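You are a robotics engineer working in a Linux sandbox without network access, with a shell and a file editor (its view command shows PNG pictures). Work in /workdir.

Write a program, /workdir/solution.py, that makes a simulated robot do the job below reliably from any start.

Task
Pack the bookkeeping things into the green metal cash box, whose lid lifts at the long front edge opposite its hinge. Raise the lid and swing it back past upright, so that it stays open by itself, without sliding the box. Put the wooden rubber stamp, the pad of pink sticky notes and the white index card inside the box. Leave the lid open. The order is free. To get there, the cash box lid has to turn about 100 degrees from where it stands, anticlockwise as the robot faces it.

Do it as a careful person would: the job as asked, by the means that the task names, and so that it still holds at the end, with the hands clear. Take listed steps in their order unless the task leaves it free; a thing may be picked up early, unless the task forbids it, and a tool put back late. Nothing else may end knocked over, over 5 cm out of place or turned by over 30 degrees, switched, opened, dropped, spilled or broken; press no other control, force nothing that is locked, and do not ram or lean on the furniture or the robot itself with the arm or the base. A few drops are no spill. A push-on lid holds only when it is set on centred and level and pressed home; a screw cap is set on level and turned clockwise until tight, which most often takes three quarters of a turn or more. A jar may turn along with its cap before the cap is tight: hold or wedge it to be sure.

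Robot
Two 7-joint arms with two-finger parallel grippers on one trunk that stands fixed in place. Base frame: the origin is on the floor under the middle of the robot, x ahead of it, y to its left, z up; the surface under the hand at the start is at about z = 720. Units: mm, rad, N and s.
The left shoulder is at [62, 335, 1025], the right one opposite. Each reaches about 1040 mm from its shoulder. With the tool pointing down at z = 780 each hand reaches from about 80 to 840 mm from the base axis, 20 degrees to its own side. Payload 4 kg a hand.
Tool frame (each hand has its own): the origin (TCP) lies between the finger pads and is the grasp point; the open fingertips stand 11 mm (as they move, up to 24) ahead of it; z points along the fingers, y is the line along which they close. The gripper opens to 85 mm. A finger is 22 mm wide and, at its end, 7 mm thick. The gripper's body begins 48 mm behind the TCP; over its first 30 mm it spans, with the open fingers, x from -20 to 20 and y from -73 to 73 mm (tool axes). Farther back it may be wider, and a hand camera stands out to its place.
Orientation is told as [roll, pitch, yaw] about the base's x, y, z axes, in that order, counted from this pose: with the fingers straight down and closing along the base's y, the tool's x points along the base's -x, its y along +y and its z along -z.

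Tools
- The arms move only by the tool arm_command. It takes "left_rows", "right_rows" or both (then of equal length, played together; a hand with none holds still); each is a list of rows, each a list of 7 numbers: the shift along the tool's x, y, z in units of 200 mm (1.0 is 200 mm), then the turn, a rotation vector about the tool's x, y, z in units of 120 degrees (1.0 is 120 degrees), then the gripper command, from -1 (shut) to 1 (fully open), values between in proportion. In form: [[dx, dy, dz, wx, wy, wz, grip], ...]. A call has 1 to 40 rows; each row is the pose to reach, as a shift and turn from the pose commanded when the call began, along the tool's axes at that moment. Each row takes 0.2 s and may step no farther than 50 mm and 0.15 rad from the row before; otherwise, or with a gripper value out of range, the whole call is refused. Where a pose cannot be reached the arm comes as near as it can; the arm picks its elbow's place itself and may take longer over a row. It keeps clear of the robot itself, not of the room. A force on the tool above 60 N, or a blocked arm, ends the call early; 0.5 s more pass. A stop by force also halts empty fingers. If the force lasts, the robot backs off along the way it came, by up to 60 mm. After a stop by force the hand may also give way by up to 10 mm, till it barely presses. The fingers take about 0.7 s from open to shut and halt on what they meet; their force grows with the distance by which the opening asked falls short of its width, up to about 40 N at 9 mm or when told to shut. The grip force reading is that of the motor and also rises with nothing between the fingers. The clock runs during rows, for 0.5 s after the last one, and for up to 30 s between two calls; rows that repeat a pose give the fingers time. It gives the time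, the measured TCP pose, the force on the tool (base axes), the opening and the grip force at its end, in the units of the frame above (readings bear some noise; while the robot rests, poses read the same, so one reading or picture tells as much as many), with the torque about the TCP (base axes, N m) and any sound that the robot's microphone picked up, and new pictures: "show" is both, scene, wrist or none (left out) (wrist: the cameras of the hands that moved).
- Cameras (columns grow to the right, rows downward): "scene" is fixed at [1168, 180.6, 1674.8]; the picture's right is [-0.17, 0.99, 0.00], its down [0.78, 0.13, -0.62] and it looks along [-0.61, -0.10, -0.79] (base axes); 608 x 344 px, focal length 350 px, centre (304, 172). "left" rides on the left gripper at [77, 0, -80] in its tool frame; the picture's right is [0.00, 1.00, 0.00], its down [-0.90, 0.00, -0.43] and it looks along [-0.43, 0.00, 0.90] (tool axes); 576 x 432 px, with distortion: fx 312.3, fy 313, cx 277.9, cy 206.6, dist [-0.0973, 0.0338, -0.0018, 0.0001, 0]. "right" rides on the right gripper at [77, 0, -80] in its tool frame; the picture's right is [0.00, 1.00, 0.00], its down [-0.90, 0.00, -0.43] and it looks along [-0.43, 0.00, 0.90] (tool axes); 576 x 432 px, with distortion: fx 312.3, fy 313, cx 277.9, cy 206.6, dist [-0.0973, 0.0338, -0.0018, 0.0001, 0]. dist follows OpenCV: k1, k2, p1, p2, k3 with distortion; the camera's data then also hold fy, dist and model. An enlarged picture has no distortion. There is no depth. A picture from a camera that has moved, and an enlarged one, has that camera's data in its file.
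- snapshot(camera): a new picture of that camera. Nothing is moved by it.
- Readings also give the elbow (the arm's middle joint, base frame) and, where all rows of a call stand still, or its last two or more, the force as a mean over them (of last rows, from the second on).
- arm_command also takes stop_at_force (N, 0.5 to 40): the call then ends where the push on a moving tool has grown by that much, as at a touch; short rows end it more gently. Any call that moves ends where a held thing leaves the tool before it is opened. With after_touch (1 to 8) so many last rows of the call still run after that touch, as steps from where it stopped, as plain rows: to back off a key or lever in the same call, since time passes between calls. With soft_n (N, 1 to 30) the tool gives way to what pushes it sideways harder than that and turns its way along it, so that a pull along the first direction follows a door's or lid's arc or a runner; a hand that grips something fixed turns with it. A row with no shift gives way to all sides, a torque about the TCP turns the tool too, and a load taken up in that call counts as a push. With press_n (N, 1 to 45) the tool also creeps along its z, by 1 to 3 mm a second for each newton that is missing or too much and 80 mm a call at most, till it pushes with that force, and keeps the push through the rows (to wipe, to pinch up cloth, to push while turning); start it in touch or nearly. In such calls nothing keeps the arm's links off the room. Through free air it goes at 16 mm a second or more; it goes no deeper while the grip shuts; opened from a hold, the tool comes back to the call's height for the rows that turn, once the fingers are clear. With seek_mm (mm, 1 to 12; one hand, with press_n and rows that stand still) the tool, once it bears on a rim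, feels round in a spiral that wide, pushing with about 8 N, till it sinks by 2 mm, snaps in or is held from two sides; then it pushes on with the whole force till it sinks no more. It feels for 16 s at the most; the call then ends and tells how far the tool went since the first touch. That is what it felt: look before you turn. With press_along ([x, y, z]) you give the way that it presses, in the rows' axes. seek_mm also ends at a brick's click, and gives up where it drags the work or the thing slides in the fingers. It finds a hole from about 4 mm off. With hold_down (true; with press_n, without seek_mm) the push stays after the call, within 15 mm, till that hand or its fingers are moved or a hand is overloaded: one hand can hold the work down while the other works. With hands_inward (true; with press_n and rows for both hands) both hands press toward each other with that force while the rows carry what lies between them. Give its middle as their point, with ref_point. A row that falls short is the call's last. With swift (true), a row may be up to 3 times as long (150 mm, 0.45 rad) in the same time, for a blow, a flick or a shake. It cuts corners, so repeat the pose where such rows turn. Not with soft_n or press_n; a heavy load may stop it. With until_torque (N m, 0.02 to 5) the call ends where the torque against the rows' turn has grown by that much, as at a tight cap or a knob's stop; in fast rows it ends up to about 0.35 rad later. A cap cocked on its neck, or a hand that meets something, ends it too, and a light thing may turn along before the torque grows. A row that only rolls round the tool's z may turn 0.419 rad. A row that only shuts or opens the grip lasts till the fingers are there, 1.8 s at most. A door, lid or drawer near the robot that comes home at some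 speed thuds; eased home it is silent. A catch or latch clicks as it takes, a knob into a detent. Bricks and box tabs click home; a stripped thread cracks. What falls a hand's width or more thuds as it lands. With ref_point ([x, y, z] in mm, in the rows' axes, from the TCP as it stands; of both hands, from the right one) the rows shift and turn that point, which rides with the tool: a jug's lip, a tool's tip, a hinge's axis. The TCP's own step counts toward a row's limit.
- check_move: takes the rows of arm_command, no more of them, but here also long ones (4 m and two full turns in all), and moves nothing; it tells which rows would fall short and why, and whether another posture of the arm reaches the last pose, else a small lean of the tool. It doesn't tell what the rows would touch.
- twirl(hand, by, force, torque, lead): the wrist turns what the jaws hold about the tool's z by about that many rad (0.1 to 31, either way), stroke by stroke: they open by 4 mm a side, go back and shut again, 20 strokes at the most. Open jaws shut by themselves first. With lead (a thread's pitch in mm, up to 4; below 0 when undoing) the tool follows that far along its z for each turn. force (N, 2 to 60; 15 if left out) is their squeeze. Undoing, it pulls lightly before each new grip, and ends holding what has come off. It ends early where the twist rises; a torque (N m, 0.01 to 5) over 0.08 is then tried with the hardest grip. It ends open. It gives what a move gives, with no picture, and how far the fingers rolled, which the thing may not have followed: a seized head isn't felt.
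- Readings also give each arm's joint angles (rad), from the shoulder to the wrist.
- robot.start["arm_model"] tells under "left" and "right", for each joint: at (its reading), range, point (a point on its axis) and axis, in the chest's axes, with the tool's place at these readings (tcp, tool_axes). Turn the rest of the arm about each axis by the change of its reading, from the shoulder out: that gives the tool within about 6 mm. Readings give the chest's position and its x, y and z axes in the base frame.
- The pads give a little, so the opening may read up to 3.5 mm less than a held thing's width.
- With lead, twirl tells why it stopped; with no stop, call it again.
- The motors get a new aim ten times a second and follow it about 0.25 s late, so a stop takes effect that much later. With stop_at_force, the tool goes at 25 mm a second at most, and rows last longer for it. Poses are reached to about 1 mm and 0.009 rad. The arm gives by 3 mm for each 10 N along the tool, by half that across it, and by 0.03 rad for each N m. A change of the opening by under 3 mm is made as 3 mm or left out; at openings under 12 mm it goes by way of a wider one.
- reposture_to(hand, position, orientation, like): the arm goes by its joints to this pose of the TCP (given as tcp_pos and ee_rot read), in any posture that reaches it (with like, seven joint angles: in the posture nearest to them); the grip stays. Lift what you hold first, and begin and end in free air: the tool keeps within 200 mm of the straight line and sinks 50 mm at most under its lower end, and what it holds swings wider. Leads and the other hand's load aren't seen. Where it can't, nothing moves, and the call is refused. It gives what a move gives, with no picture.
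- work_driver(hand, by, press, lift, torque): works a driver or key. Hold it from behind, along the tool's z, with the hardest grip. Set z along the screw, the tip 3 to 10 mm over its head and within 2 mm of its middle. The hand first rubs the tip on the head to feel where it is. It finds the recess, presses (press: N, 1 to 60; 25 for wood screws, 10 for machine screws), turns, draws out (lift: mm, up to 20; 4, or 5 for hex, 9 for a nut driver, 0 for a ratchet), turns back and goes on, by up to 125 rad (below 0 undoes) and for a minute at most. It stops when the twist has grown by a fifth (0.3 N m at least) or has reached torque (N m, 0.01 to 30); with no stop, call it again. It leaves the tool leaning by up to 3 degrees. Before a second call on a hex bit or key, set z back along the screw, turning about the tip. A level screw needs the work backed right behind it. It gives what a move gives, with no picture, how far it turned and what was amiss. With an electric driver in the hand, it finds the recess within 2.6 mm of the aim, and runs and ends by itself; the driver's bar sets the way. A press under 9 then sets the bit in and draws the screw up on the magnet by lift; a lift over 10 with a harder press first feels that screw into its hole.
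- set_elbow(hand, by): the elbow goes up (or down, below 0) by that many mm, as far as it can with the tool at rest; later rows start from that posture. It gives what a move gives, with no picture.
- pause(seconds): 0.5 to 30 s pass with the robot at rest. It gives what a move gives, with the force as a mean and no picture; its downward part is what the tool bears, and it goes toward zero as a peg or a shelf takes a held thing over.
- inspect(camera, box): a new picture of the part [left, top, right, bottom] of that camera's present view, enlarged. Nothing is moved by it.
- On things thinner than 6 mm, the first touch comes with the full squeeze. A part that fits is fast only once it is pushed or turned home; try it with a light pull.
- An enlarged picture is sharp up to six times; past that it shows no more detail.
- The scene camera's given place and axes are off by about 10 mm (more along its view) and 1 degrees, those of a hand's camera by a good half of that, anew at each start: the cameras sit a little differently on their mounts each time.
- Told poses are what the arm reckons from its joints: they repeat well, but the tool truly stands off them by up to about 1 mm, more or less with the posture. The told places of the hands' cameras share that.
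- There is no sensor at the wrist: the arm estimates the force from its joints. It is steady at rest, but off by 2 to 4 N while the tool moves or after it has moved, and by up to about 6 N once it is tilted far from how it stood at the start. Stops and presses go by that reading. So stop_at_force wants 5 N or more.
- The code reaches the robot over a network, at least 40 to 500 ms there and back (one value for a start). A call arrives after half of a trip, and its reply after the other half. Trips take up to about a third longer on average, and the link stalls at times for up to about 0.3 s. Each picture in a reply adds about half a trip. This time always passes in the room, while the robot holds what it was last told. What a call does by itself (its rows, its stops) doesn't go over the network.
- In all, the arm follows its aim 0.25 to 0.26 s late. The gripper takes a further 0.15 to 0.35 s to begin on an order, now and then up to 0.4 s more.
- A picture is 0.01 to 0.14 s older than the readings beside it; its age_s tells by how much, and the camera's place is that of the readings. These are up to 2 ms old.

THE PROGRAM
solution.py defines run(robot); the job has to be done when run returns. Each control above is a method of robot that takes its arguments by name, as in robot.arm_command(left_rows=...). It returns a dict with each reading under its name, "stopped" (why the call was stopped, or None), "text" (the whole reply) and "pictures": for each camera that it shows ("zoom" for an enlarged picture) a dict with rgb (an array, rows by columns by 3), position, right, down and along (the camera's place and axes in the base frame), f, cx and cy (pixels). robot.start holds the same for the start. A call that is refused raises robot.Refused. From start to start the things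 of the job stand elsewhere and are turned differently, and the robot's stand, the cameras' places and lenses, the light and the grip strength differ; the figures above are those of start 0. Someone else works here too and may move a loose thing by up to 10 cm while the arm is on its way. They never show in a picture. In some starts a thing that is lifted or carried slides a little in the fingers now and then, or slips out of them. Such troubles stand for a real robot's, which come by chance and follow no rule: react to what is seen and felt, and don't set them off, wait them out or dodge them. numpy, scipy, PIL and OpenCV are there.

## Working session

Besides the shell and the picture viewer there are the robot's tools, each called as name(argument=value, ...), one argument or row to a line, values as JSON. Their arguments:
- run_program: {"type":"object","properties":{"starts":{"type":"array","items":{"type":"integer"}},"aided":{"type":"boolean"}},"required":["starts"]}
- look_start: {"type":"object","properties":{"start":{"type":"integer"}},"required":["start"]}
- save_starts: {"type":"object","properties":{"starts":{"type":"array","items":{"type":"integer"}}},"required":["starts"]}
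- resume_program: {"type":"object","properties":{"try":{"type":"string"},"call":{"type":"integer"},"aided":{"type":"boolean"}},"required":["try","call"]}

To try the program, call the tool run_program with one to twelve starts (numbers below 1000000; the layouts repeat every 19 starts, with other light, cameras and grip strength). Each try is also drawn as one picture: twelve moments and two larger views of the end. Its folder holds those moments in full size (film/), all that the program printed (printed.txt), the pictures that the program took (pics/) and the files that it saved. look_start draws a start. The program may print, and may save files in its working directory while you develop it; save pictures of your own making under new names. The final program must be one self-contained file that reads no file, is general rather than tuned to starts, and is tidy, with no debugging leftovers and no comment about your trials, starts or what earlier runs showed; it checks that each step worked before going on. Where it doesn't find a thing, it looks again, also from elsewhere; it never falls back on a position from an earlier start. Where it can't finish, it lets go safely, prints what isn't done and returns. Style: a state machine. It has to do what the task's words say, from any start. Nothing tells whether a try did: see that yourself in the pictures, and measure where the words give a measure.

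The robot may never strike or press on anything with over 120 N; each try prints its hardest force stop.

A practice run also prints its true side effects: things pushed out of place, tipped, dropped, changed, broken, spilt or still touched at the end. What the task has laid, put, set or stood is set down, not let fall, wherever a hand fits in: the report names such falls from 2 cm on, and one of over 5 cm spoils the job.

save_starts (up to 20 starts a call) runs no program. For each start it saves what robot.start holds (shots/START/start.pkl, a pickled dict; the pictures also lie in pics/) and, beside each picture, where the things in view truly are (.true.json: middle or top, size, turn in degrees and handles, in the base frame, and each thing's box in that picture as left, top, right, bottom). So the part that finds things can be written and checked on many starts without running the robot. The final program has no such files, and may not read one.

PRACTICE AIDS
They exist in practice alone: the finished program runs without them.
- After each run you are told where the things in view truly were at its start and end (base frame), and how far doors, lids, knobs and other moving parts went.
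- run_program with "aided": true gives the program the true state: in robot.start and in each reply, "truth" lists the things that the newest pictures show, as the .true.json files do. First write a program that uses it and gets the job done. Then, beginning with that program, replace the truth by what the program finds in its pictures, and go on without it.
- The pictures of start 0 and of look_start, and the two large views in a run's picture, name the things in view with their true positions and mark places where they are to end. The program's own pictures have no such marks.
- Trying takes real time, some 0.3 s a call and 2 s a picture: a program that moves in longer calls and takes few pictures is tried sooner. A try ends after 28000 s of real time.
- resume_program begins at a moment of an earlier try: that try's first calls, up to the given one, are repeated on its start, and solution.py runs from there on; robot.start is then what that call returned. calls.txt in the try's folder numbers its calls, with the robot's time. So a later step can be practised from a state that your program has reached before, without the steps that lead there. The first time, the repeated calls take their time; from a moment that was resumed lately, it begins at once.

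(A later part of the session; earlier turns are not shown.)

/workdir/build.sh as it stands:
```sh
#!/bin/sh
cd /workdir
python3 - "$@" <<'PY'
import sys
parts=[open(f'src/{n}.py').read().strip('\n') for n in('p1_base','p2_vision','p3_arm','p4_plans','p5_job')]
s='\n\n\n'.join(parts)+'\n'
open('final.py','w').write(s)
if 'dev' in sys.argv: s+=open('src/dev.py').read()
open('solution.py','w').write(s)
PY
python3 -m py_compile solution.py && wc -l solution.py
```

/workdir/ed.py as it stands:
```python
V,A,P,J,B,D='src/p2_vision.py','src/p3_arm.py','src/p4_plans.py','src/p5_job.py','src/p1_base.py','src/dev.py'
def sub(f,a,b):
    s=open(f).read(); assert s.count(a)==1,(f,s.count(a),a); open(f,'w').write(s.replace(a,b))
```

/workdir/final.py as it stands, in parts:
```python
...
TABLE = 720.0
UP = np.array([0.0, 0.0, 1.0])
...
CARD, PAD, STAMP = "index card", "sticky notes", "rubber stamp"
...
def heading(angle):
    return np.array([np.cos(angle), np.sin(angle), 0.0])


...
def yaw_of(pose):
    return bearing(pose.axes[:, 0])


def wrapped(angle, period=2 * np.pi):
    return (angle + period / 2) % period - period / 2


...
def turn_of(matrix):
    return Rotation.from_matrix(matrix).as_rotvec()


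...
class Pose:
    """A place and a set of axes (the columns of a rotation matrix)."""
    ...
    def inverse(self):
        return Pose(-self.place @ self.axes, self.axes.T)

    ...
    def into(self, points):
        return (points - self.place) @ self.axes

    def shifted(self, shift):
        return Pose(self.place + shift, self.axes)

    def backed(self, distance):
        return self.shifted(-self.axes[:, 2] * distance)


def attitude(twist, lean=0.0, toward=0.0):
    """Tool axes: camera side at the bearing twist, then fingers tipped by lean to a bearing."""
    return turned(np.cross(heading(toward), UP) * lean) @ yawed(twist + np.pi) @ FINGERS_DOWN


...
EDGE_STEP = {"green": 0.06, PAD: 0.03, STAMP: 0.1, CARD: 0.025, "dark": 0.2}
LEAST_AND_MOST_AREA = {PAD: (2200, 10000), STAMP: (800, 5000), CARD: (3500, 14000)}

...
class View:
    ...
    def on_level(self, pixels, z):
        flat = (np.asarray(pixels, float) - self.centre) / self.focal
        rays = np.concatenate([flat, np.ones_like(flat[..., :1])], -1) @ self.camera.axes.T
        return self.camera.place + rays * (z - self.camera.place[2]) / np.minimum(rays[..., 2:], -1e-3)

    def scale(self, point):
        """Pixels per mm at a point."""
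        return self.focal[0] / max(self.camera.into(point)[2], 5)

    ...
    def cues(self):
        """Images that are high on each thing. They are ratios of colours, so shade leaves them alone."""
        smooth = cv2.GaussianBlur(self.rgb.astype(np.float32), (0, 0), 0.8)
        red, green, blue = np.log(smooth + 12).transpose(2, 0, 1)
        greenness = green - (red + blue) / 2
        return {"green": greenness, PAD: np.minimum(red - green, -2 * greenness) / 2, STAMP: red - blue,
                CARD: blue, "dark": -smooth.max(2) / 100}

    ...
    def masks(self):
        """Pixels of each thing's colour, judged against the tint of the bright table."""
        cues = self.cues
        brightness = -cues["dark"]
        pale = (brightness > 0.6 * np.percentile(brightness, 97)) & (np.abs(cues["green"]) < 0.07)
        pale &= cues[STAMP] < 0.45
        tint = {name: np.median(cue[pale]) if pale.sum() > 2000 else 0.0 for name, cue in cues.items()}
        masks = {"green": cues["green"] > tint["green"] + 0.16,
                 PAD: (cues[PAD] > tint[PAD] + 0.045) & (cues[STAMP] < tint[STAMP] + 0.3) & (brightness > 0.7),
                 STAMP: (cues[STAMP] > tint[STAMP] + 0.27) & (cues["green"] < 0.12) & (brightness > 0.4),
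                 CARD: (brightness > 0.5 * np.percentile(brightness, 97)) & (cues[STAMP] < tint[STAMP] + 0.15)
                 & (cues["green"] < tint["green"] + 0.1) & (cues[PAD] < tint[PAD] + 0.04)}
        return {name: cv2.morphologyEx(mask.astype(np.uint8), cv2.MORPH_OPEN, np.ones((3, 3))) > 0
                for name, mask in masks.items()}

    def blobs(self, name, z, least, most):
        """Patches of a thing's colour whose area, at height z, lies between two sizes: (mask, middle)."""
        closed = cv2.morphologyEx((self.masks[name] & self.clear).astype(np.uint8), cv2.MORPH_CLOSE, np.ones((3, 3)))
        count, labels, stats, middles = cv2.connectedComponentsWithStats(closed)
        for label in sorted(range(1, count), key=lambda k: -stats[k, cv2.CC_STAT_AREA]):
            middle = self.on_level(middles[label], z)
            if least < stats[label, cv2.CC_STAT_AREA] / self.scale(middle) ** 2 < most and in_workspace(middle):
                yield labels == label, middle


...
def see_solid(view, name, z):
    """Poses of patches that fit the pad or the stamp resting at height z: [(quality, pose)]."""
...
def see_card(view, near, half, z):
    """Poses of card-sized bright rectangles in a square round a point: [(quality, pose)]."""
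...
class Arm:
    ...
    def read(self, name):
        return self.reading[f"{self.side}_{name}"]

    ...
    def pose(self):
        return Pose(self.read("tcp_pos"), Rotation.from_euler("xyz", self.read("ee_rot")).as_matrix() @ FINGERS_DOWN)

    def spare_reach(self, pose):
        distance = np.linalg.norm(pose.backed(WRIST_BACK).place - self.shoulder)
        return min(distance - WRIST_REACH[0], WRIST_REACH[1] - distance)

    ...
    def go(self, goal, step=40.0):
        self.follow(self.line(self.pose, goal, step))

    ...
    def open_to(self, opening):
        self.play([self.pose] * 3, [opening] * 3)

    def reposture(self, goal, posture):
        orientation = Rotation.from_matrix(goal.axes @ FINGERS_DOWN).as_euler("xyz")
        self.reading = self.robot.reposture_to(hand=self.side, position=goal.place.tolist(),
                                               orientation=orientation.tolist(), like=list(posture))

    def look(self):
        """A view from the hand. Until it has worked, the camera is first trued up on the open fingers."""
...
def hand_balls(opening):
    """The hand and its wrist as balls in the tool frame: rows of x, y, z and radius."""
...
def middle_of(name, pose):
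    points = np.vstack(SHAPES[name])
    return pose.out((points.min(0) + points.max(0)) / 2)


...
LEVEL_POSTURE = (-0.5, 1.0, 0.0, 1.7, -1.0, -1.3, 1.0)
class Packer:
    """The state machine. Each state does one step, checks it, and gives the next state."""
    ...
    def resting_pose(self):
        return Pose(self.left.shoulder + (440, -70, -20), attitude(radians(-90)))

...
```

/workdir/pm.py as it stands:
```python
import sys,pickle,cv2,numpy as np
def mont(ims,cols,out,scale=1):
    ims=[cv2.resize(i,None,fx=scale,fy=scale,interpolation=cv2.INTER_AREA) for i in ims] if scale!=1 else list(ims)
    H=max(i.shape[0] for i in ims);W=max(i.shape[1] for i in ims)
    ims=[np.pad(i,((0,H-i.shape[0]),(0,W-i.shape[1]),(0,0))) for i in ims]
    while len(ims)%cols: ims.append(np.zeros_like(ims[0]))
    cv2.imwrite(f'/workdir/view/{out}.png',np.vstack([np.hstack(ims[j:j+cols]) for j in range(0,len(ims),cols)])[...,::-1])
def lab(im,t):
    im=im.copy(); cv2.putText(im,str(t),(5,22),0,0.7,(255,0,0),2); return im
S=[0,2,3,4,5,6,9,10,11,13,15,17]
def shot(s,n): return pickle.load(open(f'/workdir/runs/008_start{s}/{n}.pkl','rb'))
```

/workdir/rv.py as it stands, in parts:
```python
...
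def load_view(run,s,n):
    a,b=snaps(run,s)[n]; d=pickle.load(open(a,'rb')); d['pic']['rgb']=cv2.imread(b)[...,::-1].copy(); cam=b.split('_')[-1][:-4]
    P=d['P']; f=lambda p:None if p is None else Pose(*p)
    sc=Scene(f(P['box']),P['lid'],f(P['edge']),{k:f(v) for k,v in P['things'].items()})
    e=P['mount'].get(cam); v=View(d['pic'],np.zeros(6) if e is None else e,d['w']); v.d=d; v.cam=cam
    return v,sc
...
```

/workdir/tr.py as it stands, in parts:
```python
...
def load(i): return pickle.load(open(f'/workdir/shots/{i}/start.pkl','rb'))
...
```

View /workdir/view/a.png

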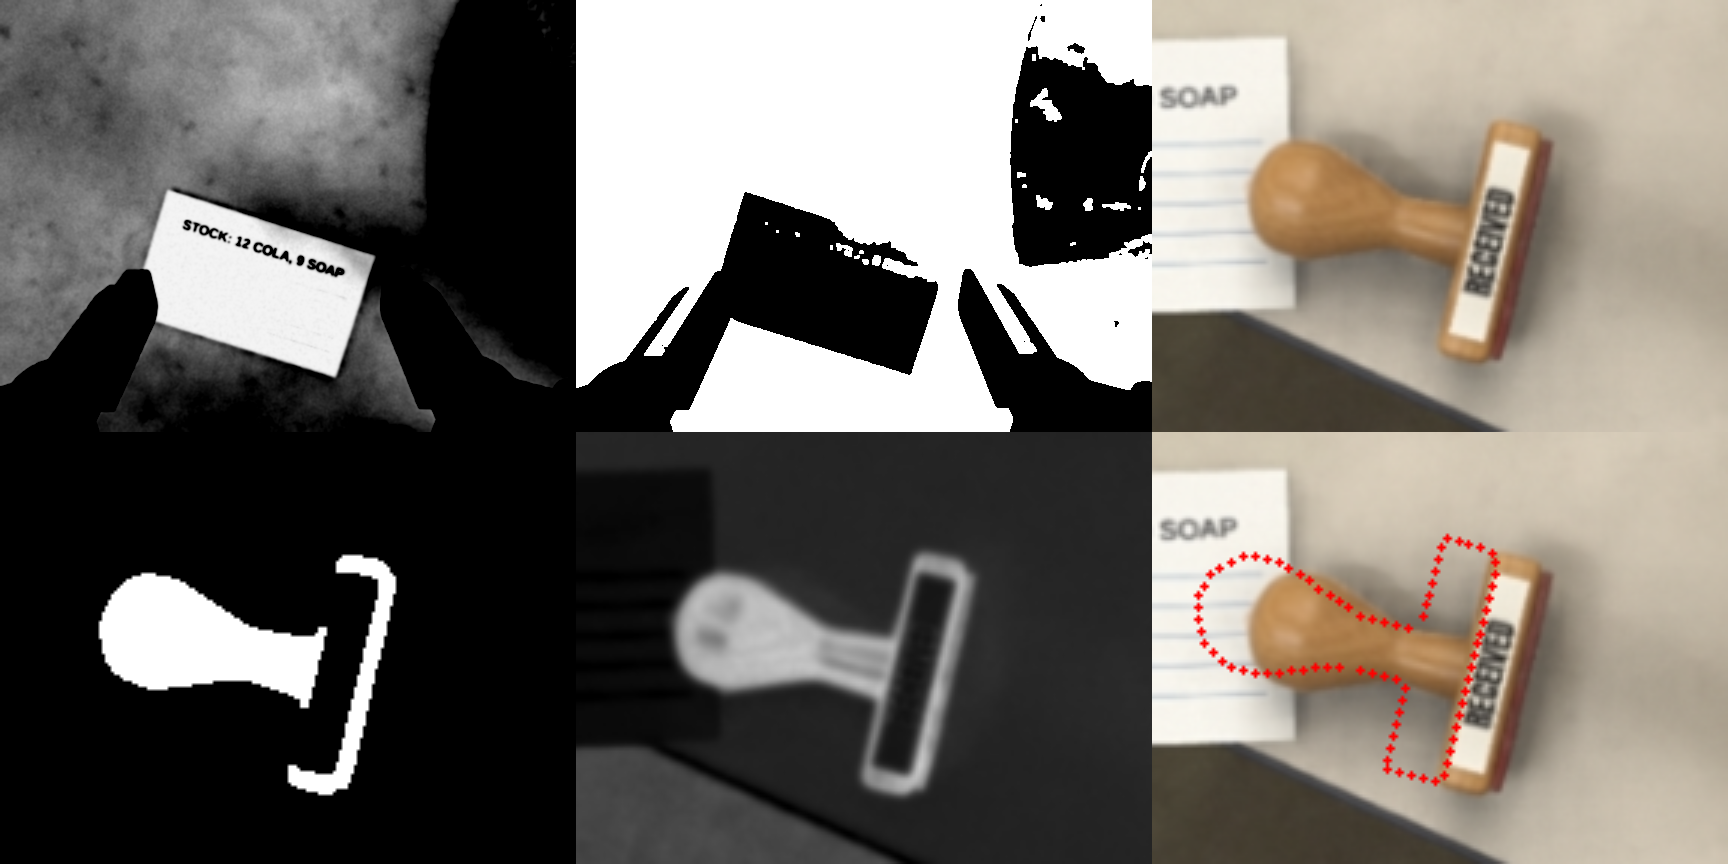

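```bash
cd /workdir && python3 - <<'EOF'
from ed import *
sub(V,'''        masks = {"green": cues["green"] > tint["green"] + 0.16,
                 PAD: (cues[PAD] > tint[PAD] + 0.045) & (cues[STAMP] < tint[STAMP] + 0.3) & (brightness > 0.7),
                 STAMP: (cues[STAMP] > tint[STAMP] + 0.27) & (cues["green"] < 0.12) & (brightness > 0.4),
                 CARD: (brightness > 0.5 * np.percentile(brightness, 97)) & (cues[STAMP] < tint[STAMP] + 0.15)
                 & (cues["green"] < tint["green"] + 0.1) & (cues[PAD] < tint[PAD] + 0.04)}
''','''        glaring = self.rgb.min(2) > 235
        masks = {"green": cues["green"] > tint["green"] + 0.16,
                 PAD: (cues[PAD] > tint[PAD] + 0.045) & (cues[STAMP] < tint[STAMP] + 0.3) & (brightness > 0.7) & ~glaring,
                 STAMP: (cues[STAMP] > tint[STAMP] + 0.27) & (cues["green"] < 0.12) & (brightness > 0.4),
                 CARD: (brightness > 0.5 * np.percentile(brightness, 97)) & (cues[STAMP] < tint[STAMP] + 0.15)
                 & (cues["green"] < tint["green"] + 0.1) & (cues[PAD] < max(tint[PAD], 0) + 0.04) | glaring}
''')
sub(V,'''        closed = cv2.morphologyEx((self.masks[name] & self.clear).astype(np.uint8), cv2.MORPH_CLOSE, np.ones((3, 3)))
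''','''        gap = max(3, int(STAMP_LABEL * self.scale(self.on_level(self.centre, z))) | 1) if name == STAMP else 3
        closed = cv2.morphologyEx((self.masks[name] & self.clear).astype(np.uint8), cv2.MORPH_CLOSE,
                                  cv2.getStructuringElement(cv2.MORPH_ELLIPSE, (gap, gap)))
''')
sub(V,'''LEAST_AND_MOST_AREA =''','''STAMP_LABEL = 14.0
LEAST_AND_MOST_AREA =''')
EOF
cat > t9.py <<'EOF'
from rv import *
v,sc=load_view('013',4,59); c=sc.things[CARD]
print([(q,p.place) for q,p in see_card(v,c.place,30,TABLE)])
for n in (130,133,150,152,154,175):
    v,sc=load_view('013',7,n)
    print([(round(q,2),middle_of(STAMP,p),np.degrees(yaw_of(p)).round(),p.axes[2,2].round(2)) for q,p in see_solid(v,STAMP,TABLE)])
EOF
python3 t9.py
./build.sh; cp final.py solution.py; cat >> solution.py <<'EOF'
np.set_printoptions(precision=2, suppress=True, linewidth=220)
def short(robot, arm, poses):
    rows=[]
    for p in poses:
        m=arm.pose.inverse()*p
        rows.append(np.r_[m.place/200, turn_of(m.axes)/radians(120), 0].tolist())
    r=robot.check_move(**{arm.side+'_rows':rows})
    return r
def run(robot):
    P=Packer(robot); L,R=P.left,P.right
    q=np.array(R.read('joint angles'))
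    if q[1]<0:
        like=q.copy(); like[1]*=-1; like[0]=wrapped(q[0]+np.pi); like[2]=wrapped(q[2]+np.pi)
        try:
            R.reposture(R.pose,like); print('flip',q,'->',R.read('joint angles'),R.reading['time'],R.reading['stopped'])
        except robot.Refused as e: print('flip refused',e,q)
    rest=P.resting_pose()
    for tgt in (Pose((600,430,1000),attitude(radians(-135),radians(90),radians(-45))),Pose((560,350,1000),attitude(radians(-135),radians(65),radians(-45)))):
      for el in (0,80,-120):
        L.go(rest)
        if el: L.reading=robot.set_elbow(hand='left',by=el)
        q=L.read('joint angles')
        try:
            L.reposture(tgt,LEVEL_POSTURE); print(el,q,'->',L.read('joint angles'))
            L.reposture(rest,(0.3,0.36,0.25,1.55,-0.1,1.24,1.5))
        except robot.Refused as e: print(el,q,'refused',e)
EOF
```

```text
[(np.float64(0.9642857142857143), array([842. , 305.9, 720. ]))]
[(np.float64(0.72), array([542. , 194.3, 741. ]), np.float64(-121.0), np.float64(-0.31))]
[(np.float64(0.8), array([540.5, 193.4, 735.2]), np.float64(146.0), np.float64(0.02))]
[]
[(np.float64(0.79), array([541.1, 193.3, 735.2]), np.float64(146.0), np.float64(0.02))]
[(np.float64(0.69), array([542.8, 194.7, 741. ]), np.float64(-120.0), np.float64(-0.31))]
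[(np.float64(0.69), array([543. , 194.3, 741. ]), np.float64(-119.0), np.float64(-0.31))]
1422 solution.py
```

run_program(
  starts=[2,12,18],
  aided=true,
)

```text
start 2: the program ran to its end; ended at 131 s after 23 calls; force stops 0; side effects: none; picture: runs/014_start2/film.png
truly, at the start (base frame, mm): cash box lid middle [518.0, -260.0, 796.0], turned to -0.0 degrees (shut 0.0, open 105.0); rubber stamp middle [572.0, -101.0, 759.0], turned -137.0 degrees; sticky notes middle [572.0, 150.0, 725.0], turned -73.0 degrees; index card middle [712.0, 271.0, 721.0], turned -43.0 degrees; cash box middle [520.0, -258.0, 746.0], turned -45.0 degrees
truly, at the end (base frame, mm): cash box lid middle [518.0, -260.0, 796.0], turned to -0.0 degrees (shut 0.0, open 105.0); rubber stamp middle [572.0, -101.0, 759.0], turned -137.0 degrees; sticky notes middle [572.0, 150.0, 725.0], turned -73.0 degrees; index card middle [712.0, 271.0, 721.0], turned -43.0 degrees; cash box middle [520.0, -258.0, 746.0], turned -45.0 degrees
truly, parts that move: cash box lid turns from 0 (shut) to 105 (open) degrees: -0 at the start, -0 to -0 on the way, -0 at the end
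flip [ 2.25 -0.53  1.61  1.5   0.53  1.61  2.53] -> [-0.789, 0.543, -1.456, 1.449, 0.538, 1.614, 2.522] 8.6 None
0 [0.141, 0.363, -0.003, 1.543, 0.002, 1.236, 1.426] -> [-0.663, 0.895, 0.183, 1.847, 1.506, -1.698, 1.162]
80 [0.283, 0.361, 0.202, 1.55, -0.079, 1.236, 1.504] -> [-0.674, 0.895, 0.164, 1.841, 1.515, -1.684, 1.159]
-120 [0.963, 0.846, 1.655, 1.571, -0.843, 1.632, 2.232] -> [-0.674, 0.894, 0.168, 1.847, 1.51, -1.684, 1.155]
0 [0.302, 0.363, 0.227, 1.548, -0.087, 1.239, 1.503] -> [-1.431, 1.093, -1.438, 2.042, 0.115, 0.274, 2.737]
80 [0.291, 0.365, 0.213, 1.548, -0.08, 1.236, 1.499] -> [-1.429, 1.103, -1.436, 2.039, 0.094, 0.281, 2.77]
-120 [0.963, 0.841, 1.649, 1.574, -0.84, 1.627, 2.227] -> [-1.429, 1.091, -1.438, 2.042, 0.113, 0.276, 2.737]

start 12: the program ran to its end; ended at 131 s after 23 calls; force stops 0; side effects: none; picture: runs/014_start12/film.png
truly, at the start (base frame, mm): cash box lid middle [483.0, -224.0, 796.0], turned to -0.0 degrees (shut 0.0, open 105.0); rubber stamp middle [575.0, -5.0, 759.0], turned 18.0 degrees; sticky notes middle [453.0, 34.0, 725.0], turned 91.0 degrees; index card middle [718.0, 226.0, 721.0], turned 97.0 degrees; cash box middle [484.0, -223.0, 746.0], turned -45.0 degrees
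truly, at the end (base frame, mm): cash box lid middle [483.0, -224.0, 796.0], turned to -0.0 degrees (shut 0.0, open 105.0); rubber stamp middle [575.0, -5.0, 759.0], turned 18.0 degrees; sticky notes middle [453.0, 34.0, 725.0], turned 91.0 degrees; index card middle [718.0, 226.0, 721.0], turned 97.0 degrees; cash box middle [484.0, -223.0, 746.0], turned -45.0 degrees
truly, parts that move: cash box lid turns from 0 (shut) to 105 (open) degrees: -0 at the start, -0 to -0 on the way, -0 at the end
flip [ 2.11 -0.52  1.22  1.57  0.5   1.74  2.3 ] -> [-0.92, 0.524, -1.824, 1.515, 0.517, 1.745, 2.293] 8.6 None
0 [0.166, 0.363, 0.035, 1.543, -0.014, 1.236, 1.442] -> [-0.667, 0.894, 0.176, 1.847, 1.508, -1.691, 1.157]
80 [0.279, 0.363, 0.194, 1.55, -0.075, 1.234, 1.499] -> [-0.681, 0.89, 0.155, 1.848, 1.515, -1.676, 1.154]
-120 [0.967, 0.836, 1.648, 1.58, -0.838, 1.62, 2.232] -> [-0.668, 0.895, 0.173, 1.845, 1.508, -1.693, 1.155]
0 [0.278, 0.36, 0.194, 1.55, -0.075, 1.236, 1.503] -> [-1.428, 1.101, -1.442, 2.037, 0.126, 0.281, 2.733]
80 [0.298, 0.365, 0.223, 1.548, -0.082, 1.237, 1.503] -> [-1.428, 1.094, -1.431, 2.039, 0.072, 0.279, 2.789]
-120 [0.302, 0.363, 0.225, 1.548, -0.084, 1.239, 1.506] -> [-1.428, 1.094, -1.438, 2.039, 0.112, 0.279, 2.744]

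start 18: the program ran to its end; ended at 130 s after 23 calls; force stops 0; side effects: none; picture: runs/014_start18/film.png
truly, at the start (base frame, mm): cash box lid middle [518.0, -189.0, 796.0], turned to -0.0 degrees (shut 0.0, open 105.0); rubber stamp middle [607.0, 30.0, 759.0], turned -99.0 degrees; sticky notes middle [448.0, 37.0, 725.0], turned -44.0 degrees; index card middle [745.0, 218.0, 721.0], turned -28.0 degrees; cash box middle [520.0, -187.0, 746.0], turned -45.0 degrees
truly, at the end (base frame, mm): cash box lid middle [518.0, -189.0, 796.0], turned to -0.0 degrees (shut 0.0, open 105.0); rubber stamp middle [607.0, 30.0, 759.0], turned -99.0 degrees; sticky notes middle [448.0, 37.0, 725.0], turned -44.0 degrees; index card middle [745.0, 218.0, 721.0], turned -28.0 degrees; cash box middle [520.0, -187.0, 746.0], turned -45.0 degrees
truly, parts that move: cash box lid turns from 0 (shut) to 105 (open) degrees: -0 at the start, -0 to -0 on the way, -0 at the end
flip [ 2.18 -0.55  1.21  1.52  0.53  1.8   2.25] -> [-0.85, 0.548, -1.833, 1.461, 0.545, 1.805, 2.255] 8.5 None
0 [0.01, 0.37, -0.188, 1.545, 0.072, 1.234, 1.36] -> [-0.679, 0.895, 0.157, 1.847, 1.511, -1.679, 1.164]
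80 [0.283, 0.358, 0.195, 1.555, -0.072, 1.236, 1.491] -> [-0.675, 0.895, 0.162, 1.84, 1.517, -1.682, 1.154]
-120 [0.965, 0.843, 1.653, 1.574, -0.836, 1.632, 2.229] -> [-0.665, 0.894, 0.178, 1.845, 1.51, -1.691, 1.152]
0 [0.293, 0.363, 0.206, 1.548, -0.072, 1.244, 1.496] -> [-1.429, 1.101, -1.44, 2.04, 0.12, 0.276, 2.738]
80 [0.288, 0.36, 0.202, 1.553, -0.075, 1.237, 1.501] -> [-1.429, 1.082, -1.424, 2.042, 0.044, 0.272, 2.806]
-120 [0.97, 0.84, 1.653, 1.58, -0.833, 1.625, 2.227] -> [-1.431, 1.098, -1.438, 2.042, 0.099, 0.274, 2.759]
```

```bash
cd /workdir && cp final.py solution.py; cat >> solution.py <<'EOF'
np.set_printoptions(precision=2, suppress=True, linewidth=220)
def short(robot, arm, poses):
    rows=[]
    for p in poses:
        m=arm.pose.inverse()*p
        rows.append(np.r_[m.place/200, turn_of(m.axes)/radians(120), 0].tolist())
    return robot.check_move(**{arm.side+'_rows':rows})
def run(robot):
    P=Packer(robot); L,R=P.left,P.right
    L.go(P.resting_pose())
    L.reposture(Pose((600,430,1000),attitude(radians(-135),radians(90),radians(-45))),LEVEL_POSTURE)
    u,n=heading(radians(45)),heading(radians(135))
    f=open('log.txt','w')
    for nn in (-204,-253):
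      for uu in (350,450,550,650,750,850):
        line=f'{nn} {uu}: '
        for sl in (-35,-20,0,20,35):
            t=radians(-45+sl)
            goal=Pose(u*uu+n*(nn+15)+722*UP,attitude(t-np.pi/2,np.pi/2,t)).backed(26)
            b=goal.backed(80)
            r=short(robot,L,[b.shifted(100*UP),b,goal,goal.shifted(25*UP)])
            bad='would fall short' in r['text']
            line+=f"{'X' if bad else 'o'}({int(L.spare_reach(b))}) "
            if bad: print(nn,uu,sl,r['text'][:300].replace('\n',' | '),file=f)
        print(line)
EOF
```

```text
(no output)
```

run_program(
  starts=[0],
  aided=true,
)

```text
start 0: the program ran to its end; ended at 20 s after 62 calls; force stops 0; side effects: none; picture: runs/015_start0/film.png
truly, at the start (base frame, mm): cash box lid middle [518.0, -189.0, 796.0], turned to -0.0 degrees (shut 0.0, open 105.0); rubber stamp middle [726.0, 149.0, 759.0], turned -41.0 degrees; sticky notes middle [483.0, 151.0, 725.0], turned -131.0 degrees; index card middle [846.0, 315.0, 721.0], turned 91.0 degrees; cash box middle [520.0, -187.0, 746.0], turned -45.0 degrees
truly, at the end (base frame, mm): cash box lid middle [518.0, -189.0, 796.0], turned to -0.0 degrees (shut 0.0, open 105.0); rubber stamp middle [726.0, 149.0, 759.0], turned -41.0 degrees; sticky notes middle [483.0, 151.0, 725.0], turned -131.0 degrees; index card middle [846.0, 315.0, 721.0], turned 91.0 degrees; cash box middle [520.0, -187.0, 746.0], turned -45.0 degrees
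truly, parts that move: cash box lid turns from 0 (shut) to 105 (open) degrees: -0 at the start, -0 to -0 on the way, -0 at the end
-204 350: o(163) o(99) X(42) X(41) X(79) 
-204 450: o(210) o(164) X(78) X(34) X(43) 
-204 550: o(127) o(208) o(136) X(58) X(37) 
-204 650: o(39) o(125) o(208) o(108) X(62) 
-204 750: X(-51) o(37) o(160) o(175) o(112) 
-204 850: X(-143) X(-53) o(74) o(196) o(180) 
-253 350: o(171) o(101) X(40) X(44) X(88) 
-253 450: o(204) o(166) X(77) X(36) X(53) 
-253 550: o(121) o(207) o(135) X(60) X(47) 
-253 650: o(34) o(124) o(207) o(110) o(71) 
-253 750: X(-55) o(36) o(161) o(177) o(121) 
-253 850: X(-147) X(-54) o(75) o(194) o(187)
```

```bash
cd /workdir && cut -c1-330 runs/015_start0/log.txt | sed -n '1p;4p;7,10p'
```

```text
-204 350 0 left hand would fall short: row 1, 2, 3, 4 (row 1: joint 4 at its end (1 is at the shoulder); short by 114.0 mm and 0.0 rad; no clear posture reaches the last pose from here; it does with the tool turned by [0.0, 0.0, -0.262] rad about the base axes)
-204 450 0 left hand would fall short: row 2, 3, 4 (row 2: the arm would meet the robot's body; short by 63.0 mm and 0.0 rad; another posture of the arm reaches the last pose)
-204 550 20 left hand would fall short: row 2, 3, 4 (row 2: the arm would meet the robot's body; short by 78.0 mm and 0.0 rad; another posture of the arm reaches the last pose)
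-204 550 35 left hand would fall short: row 1, 2, 3, 4 (row 1: joint 4 at its end (1 is at the shoulder); short by 121.0 mm and 0.262 rad; no clear posture reaches the last pose from here; it does with the tool turned by [-0.052, -0.262, 0.0] rad about the base axes)
-204 650 35 left hand would fall short: row 2, 3 (row 2: the arm would meet the robot's body; short by 67.0 mm and 0.0 rad; another posture of the arm reaches the last pose)
-204 750 -35 left hand would fall short: row 1, 2, 3 (row 1: joint 6 at its end (1 is at the shoulder); short by 7.0 mm and 0.017 rad; another posture of the arm reaches the last pose)
```

```bash
cd /workdir && cp final.py solution.py; cat >> solution.py <<'EOF'
import pickle
def run(robot):
    P=Packer(robot); L,R=P.left,P.right
    L.look(); R.look()
    hand=Pose((480,40,960),attitude(radians(90)))
    L.go(hand)
    R.go(Pose((480,-200,1010),attitude(radians(0),radians(88),radians(90))))
    out=[]
    for w in (85,76,55,30,0):
        L.open_to(w); v=R.look(); out.append((v.rgb,v.camera.place,v.camera.axes,v.focal,v.centre,L.pose.place,L.pose.axes,w))
    L.open_to(85); L.go(Pose(hand.place,attitude(radians(0)))); v=R.look(); out.append((v.rgb,v.camera.place,v.camera.axes,v.focal,v.centre,L.pose.place,L.pose.axes,85))
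    pickle.dump(out,open('h.pkl','wb'))
EOF
```

```text
(no output)
```

run_program(
  starts=[3],
  aided=true,
)

```text
start 3: the program ran to its end; ended at 31 s after 19 calls; force stops 0; side effects: none; picture: runs/016_start3/film.png
truly, at the start (base frame, mm): cash box lid middle [518.0, -189.0, 796.0], turned to -0.0 degrees (shut 0.0, open 105.0); rubber stamp middle [648.0, 11.0, 759.0], turned -39.0 degrees; sticky notes middle [421.0, 64.0, 725.0], turned 20.0 degrees; index card middle [751.0, 205.0, 721.0], turned 115.0 degrees; cash box middle [520.0, -187.0, 746.0], turned -45.0 degrees
truly, at the end (base frame, mm): cash box lid middle [518.0, -189.0, 796.0], turned to -0.0 degrees (shut 0.0, open 105.0); rubber stamp middle [648.0, 11.0, 759.0], turned -39.0 degrees; sticky notes middle [421.0, 64.0, 725.0], turned 20.0 degrees; index card middle [751.0, 205.0, 721.0], turned 115.0 degrees; cash box middle [520.0, -187.0, 746.0], turned -45.0 degrees
truly, parts that move: cash box lid turns from 0 (shut) to 105 (open) degrees: -0 at the start, -0 to -0 on the way, -0 at the end
```

```bash
cd /workdir && rm -f view/a.png; cat > t10.py <<'EOF'
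from rv import *
ims=[]
for rgb,cp,ca,f,c,lp,la,w in pickle.load(open('runs/016_start3/h.pkl','rb')):
    cam=Pose(cp,ca); T=Pose(lp,la); k=2
    im=cv2.resize(rgb,None,fx=k,fy=k,interpolation=cv2.INTER_CUBIC); im=(255*(im/255.)**0.6).astype(np.uint8)
    for b in hand_balls(w):
        s=cam.into(T.out(b[:3])); p=(s[:2]/s[2]*f+c)*k+.5
        cv2.circle(im,tuple(np.round(p).astype(int).tolist()),int(b[3]*f[0]/s[2]*k),(255,0,0),1)
    s=cam.into(T.out((0,0,-60))); p=((s[:2]/s[2]*f+c)*k).astype(int)
    pad=cv2.copyMakeBorder(im,400,400,400,400,0)
    ims.append(lab(pad[p[1]+400-260:p[1]+400+220,p[0]+400-290:p[0]+400+290].copy(),str(w)))
mont(ims,3,'a',1)
EOF
python3 t10.py
```

```text
(no output)
```

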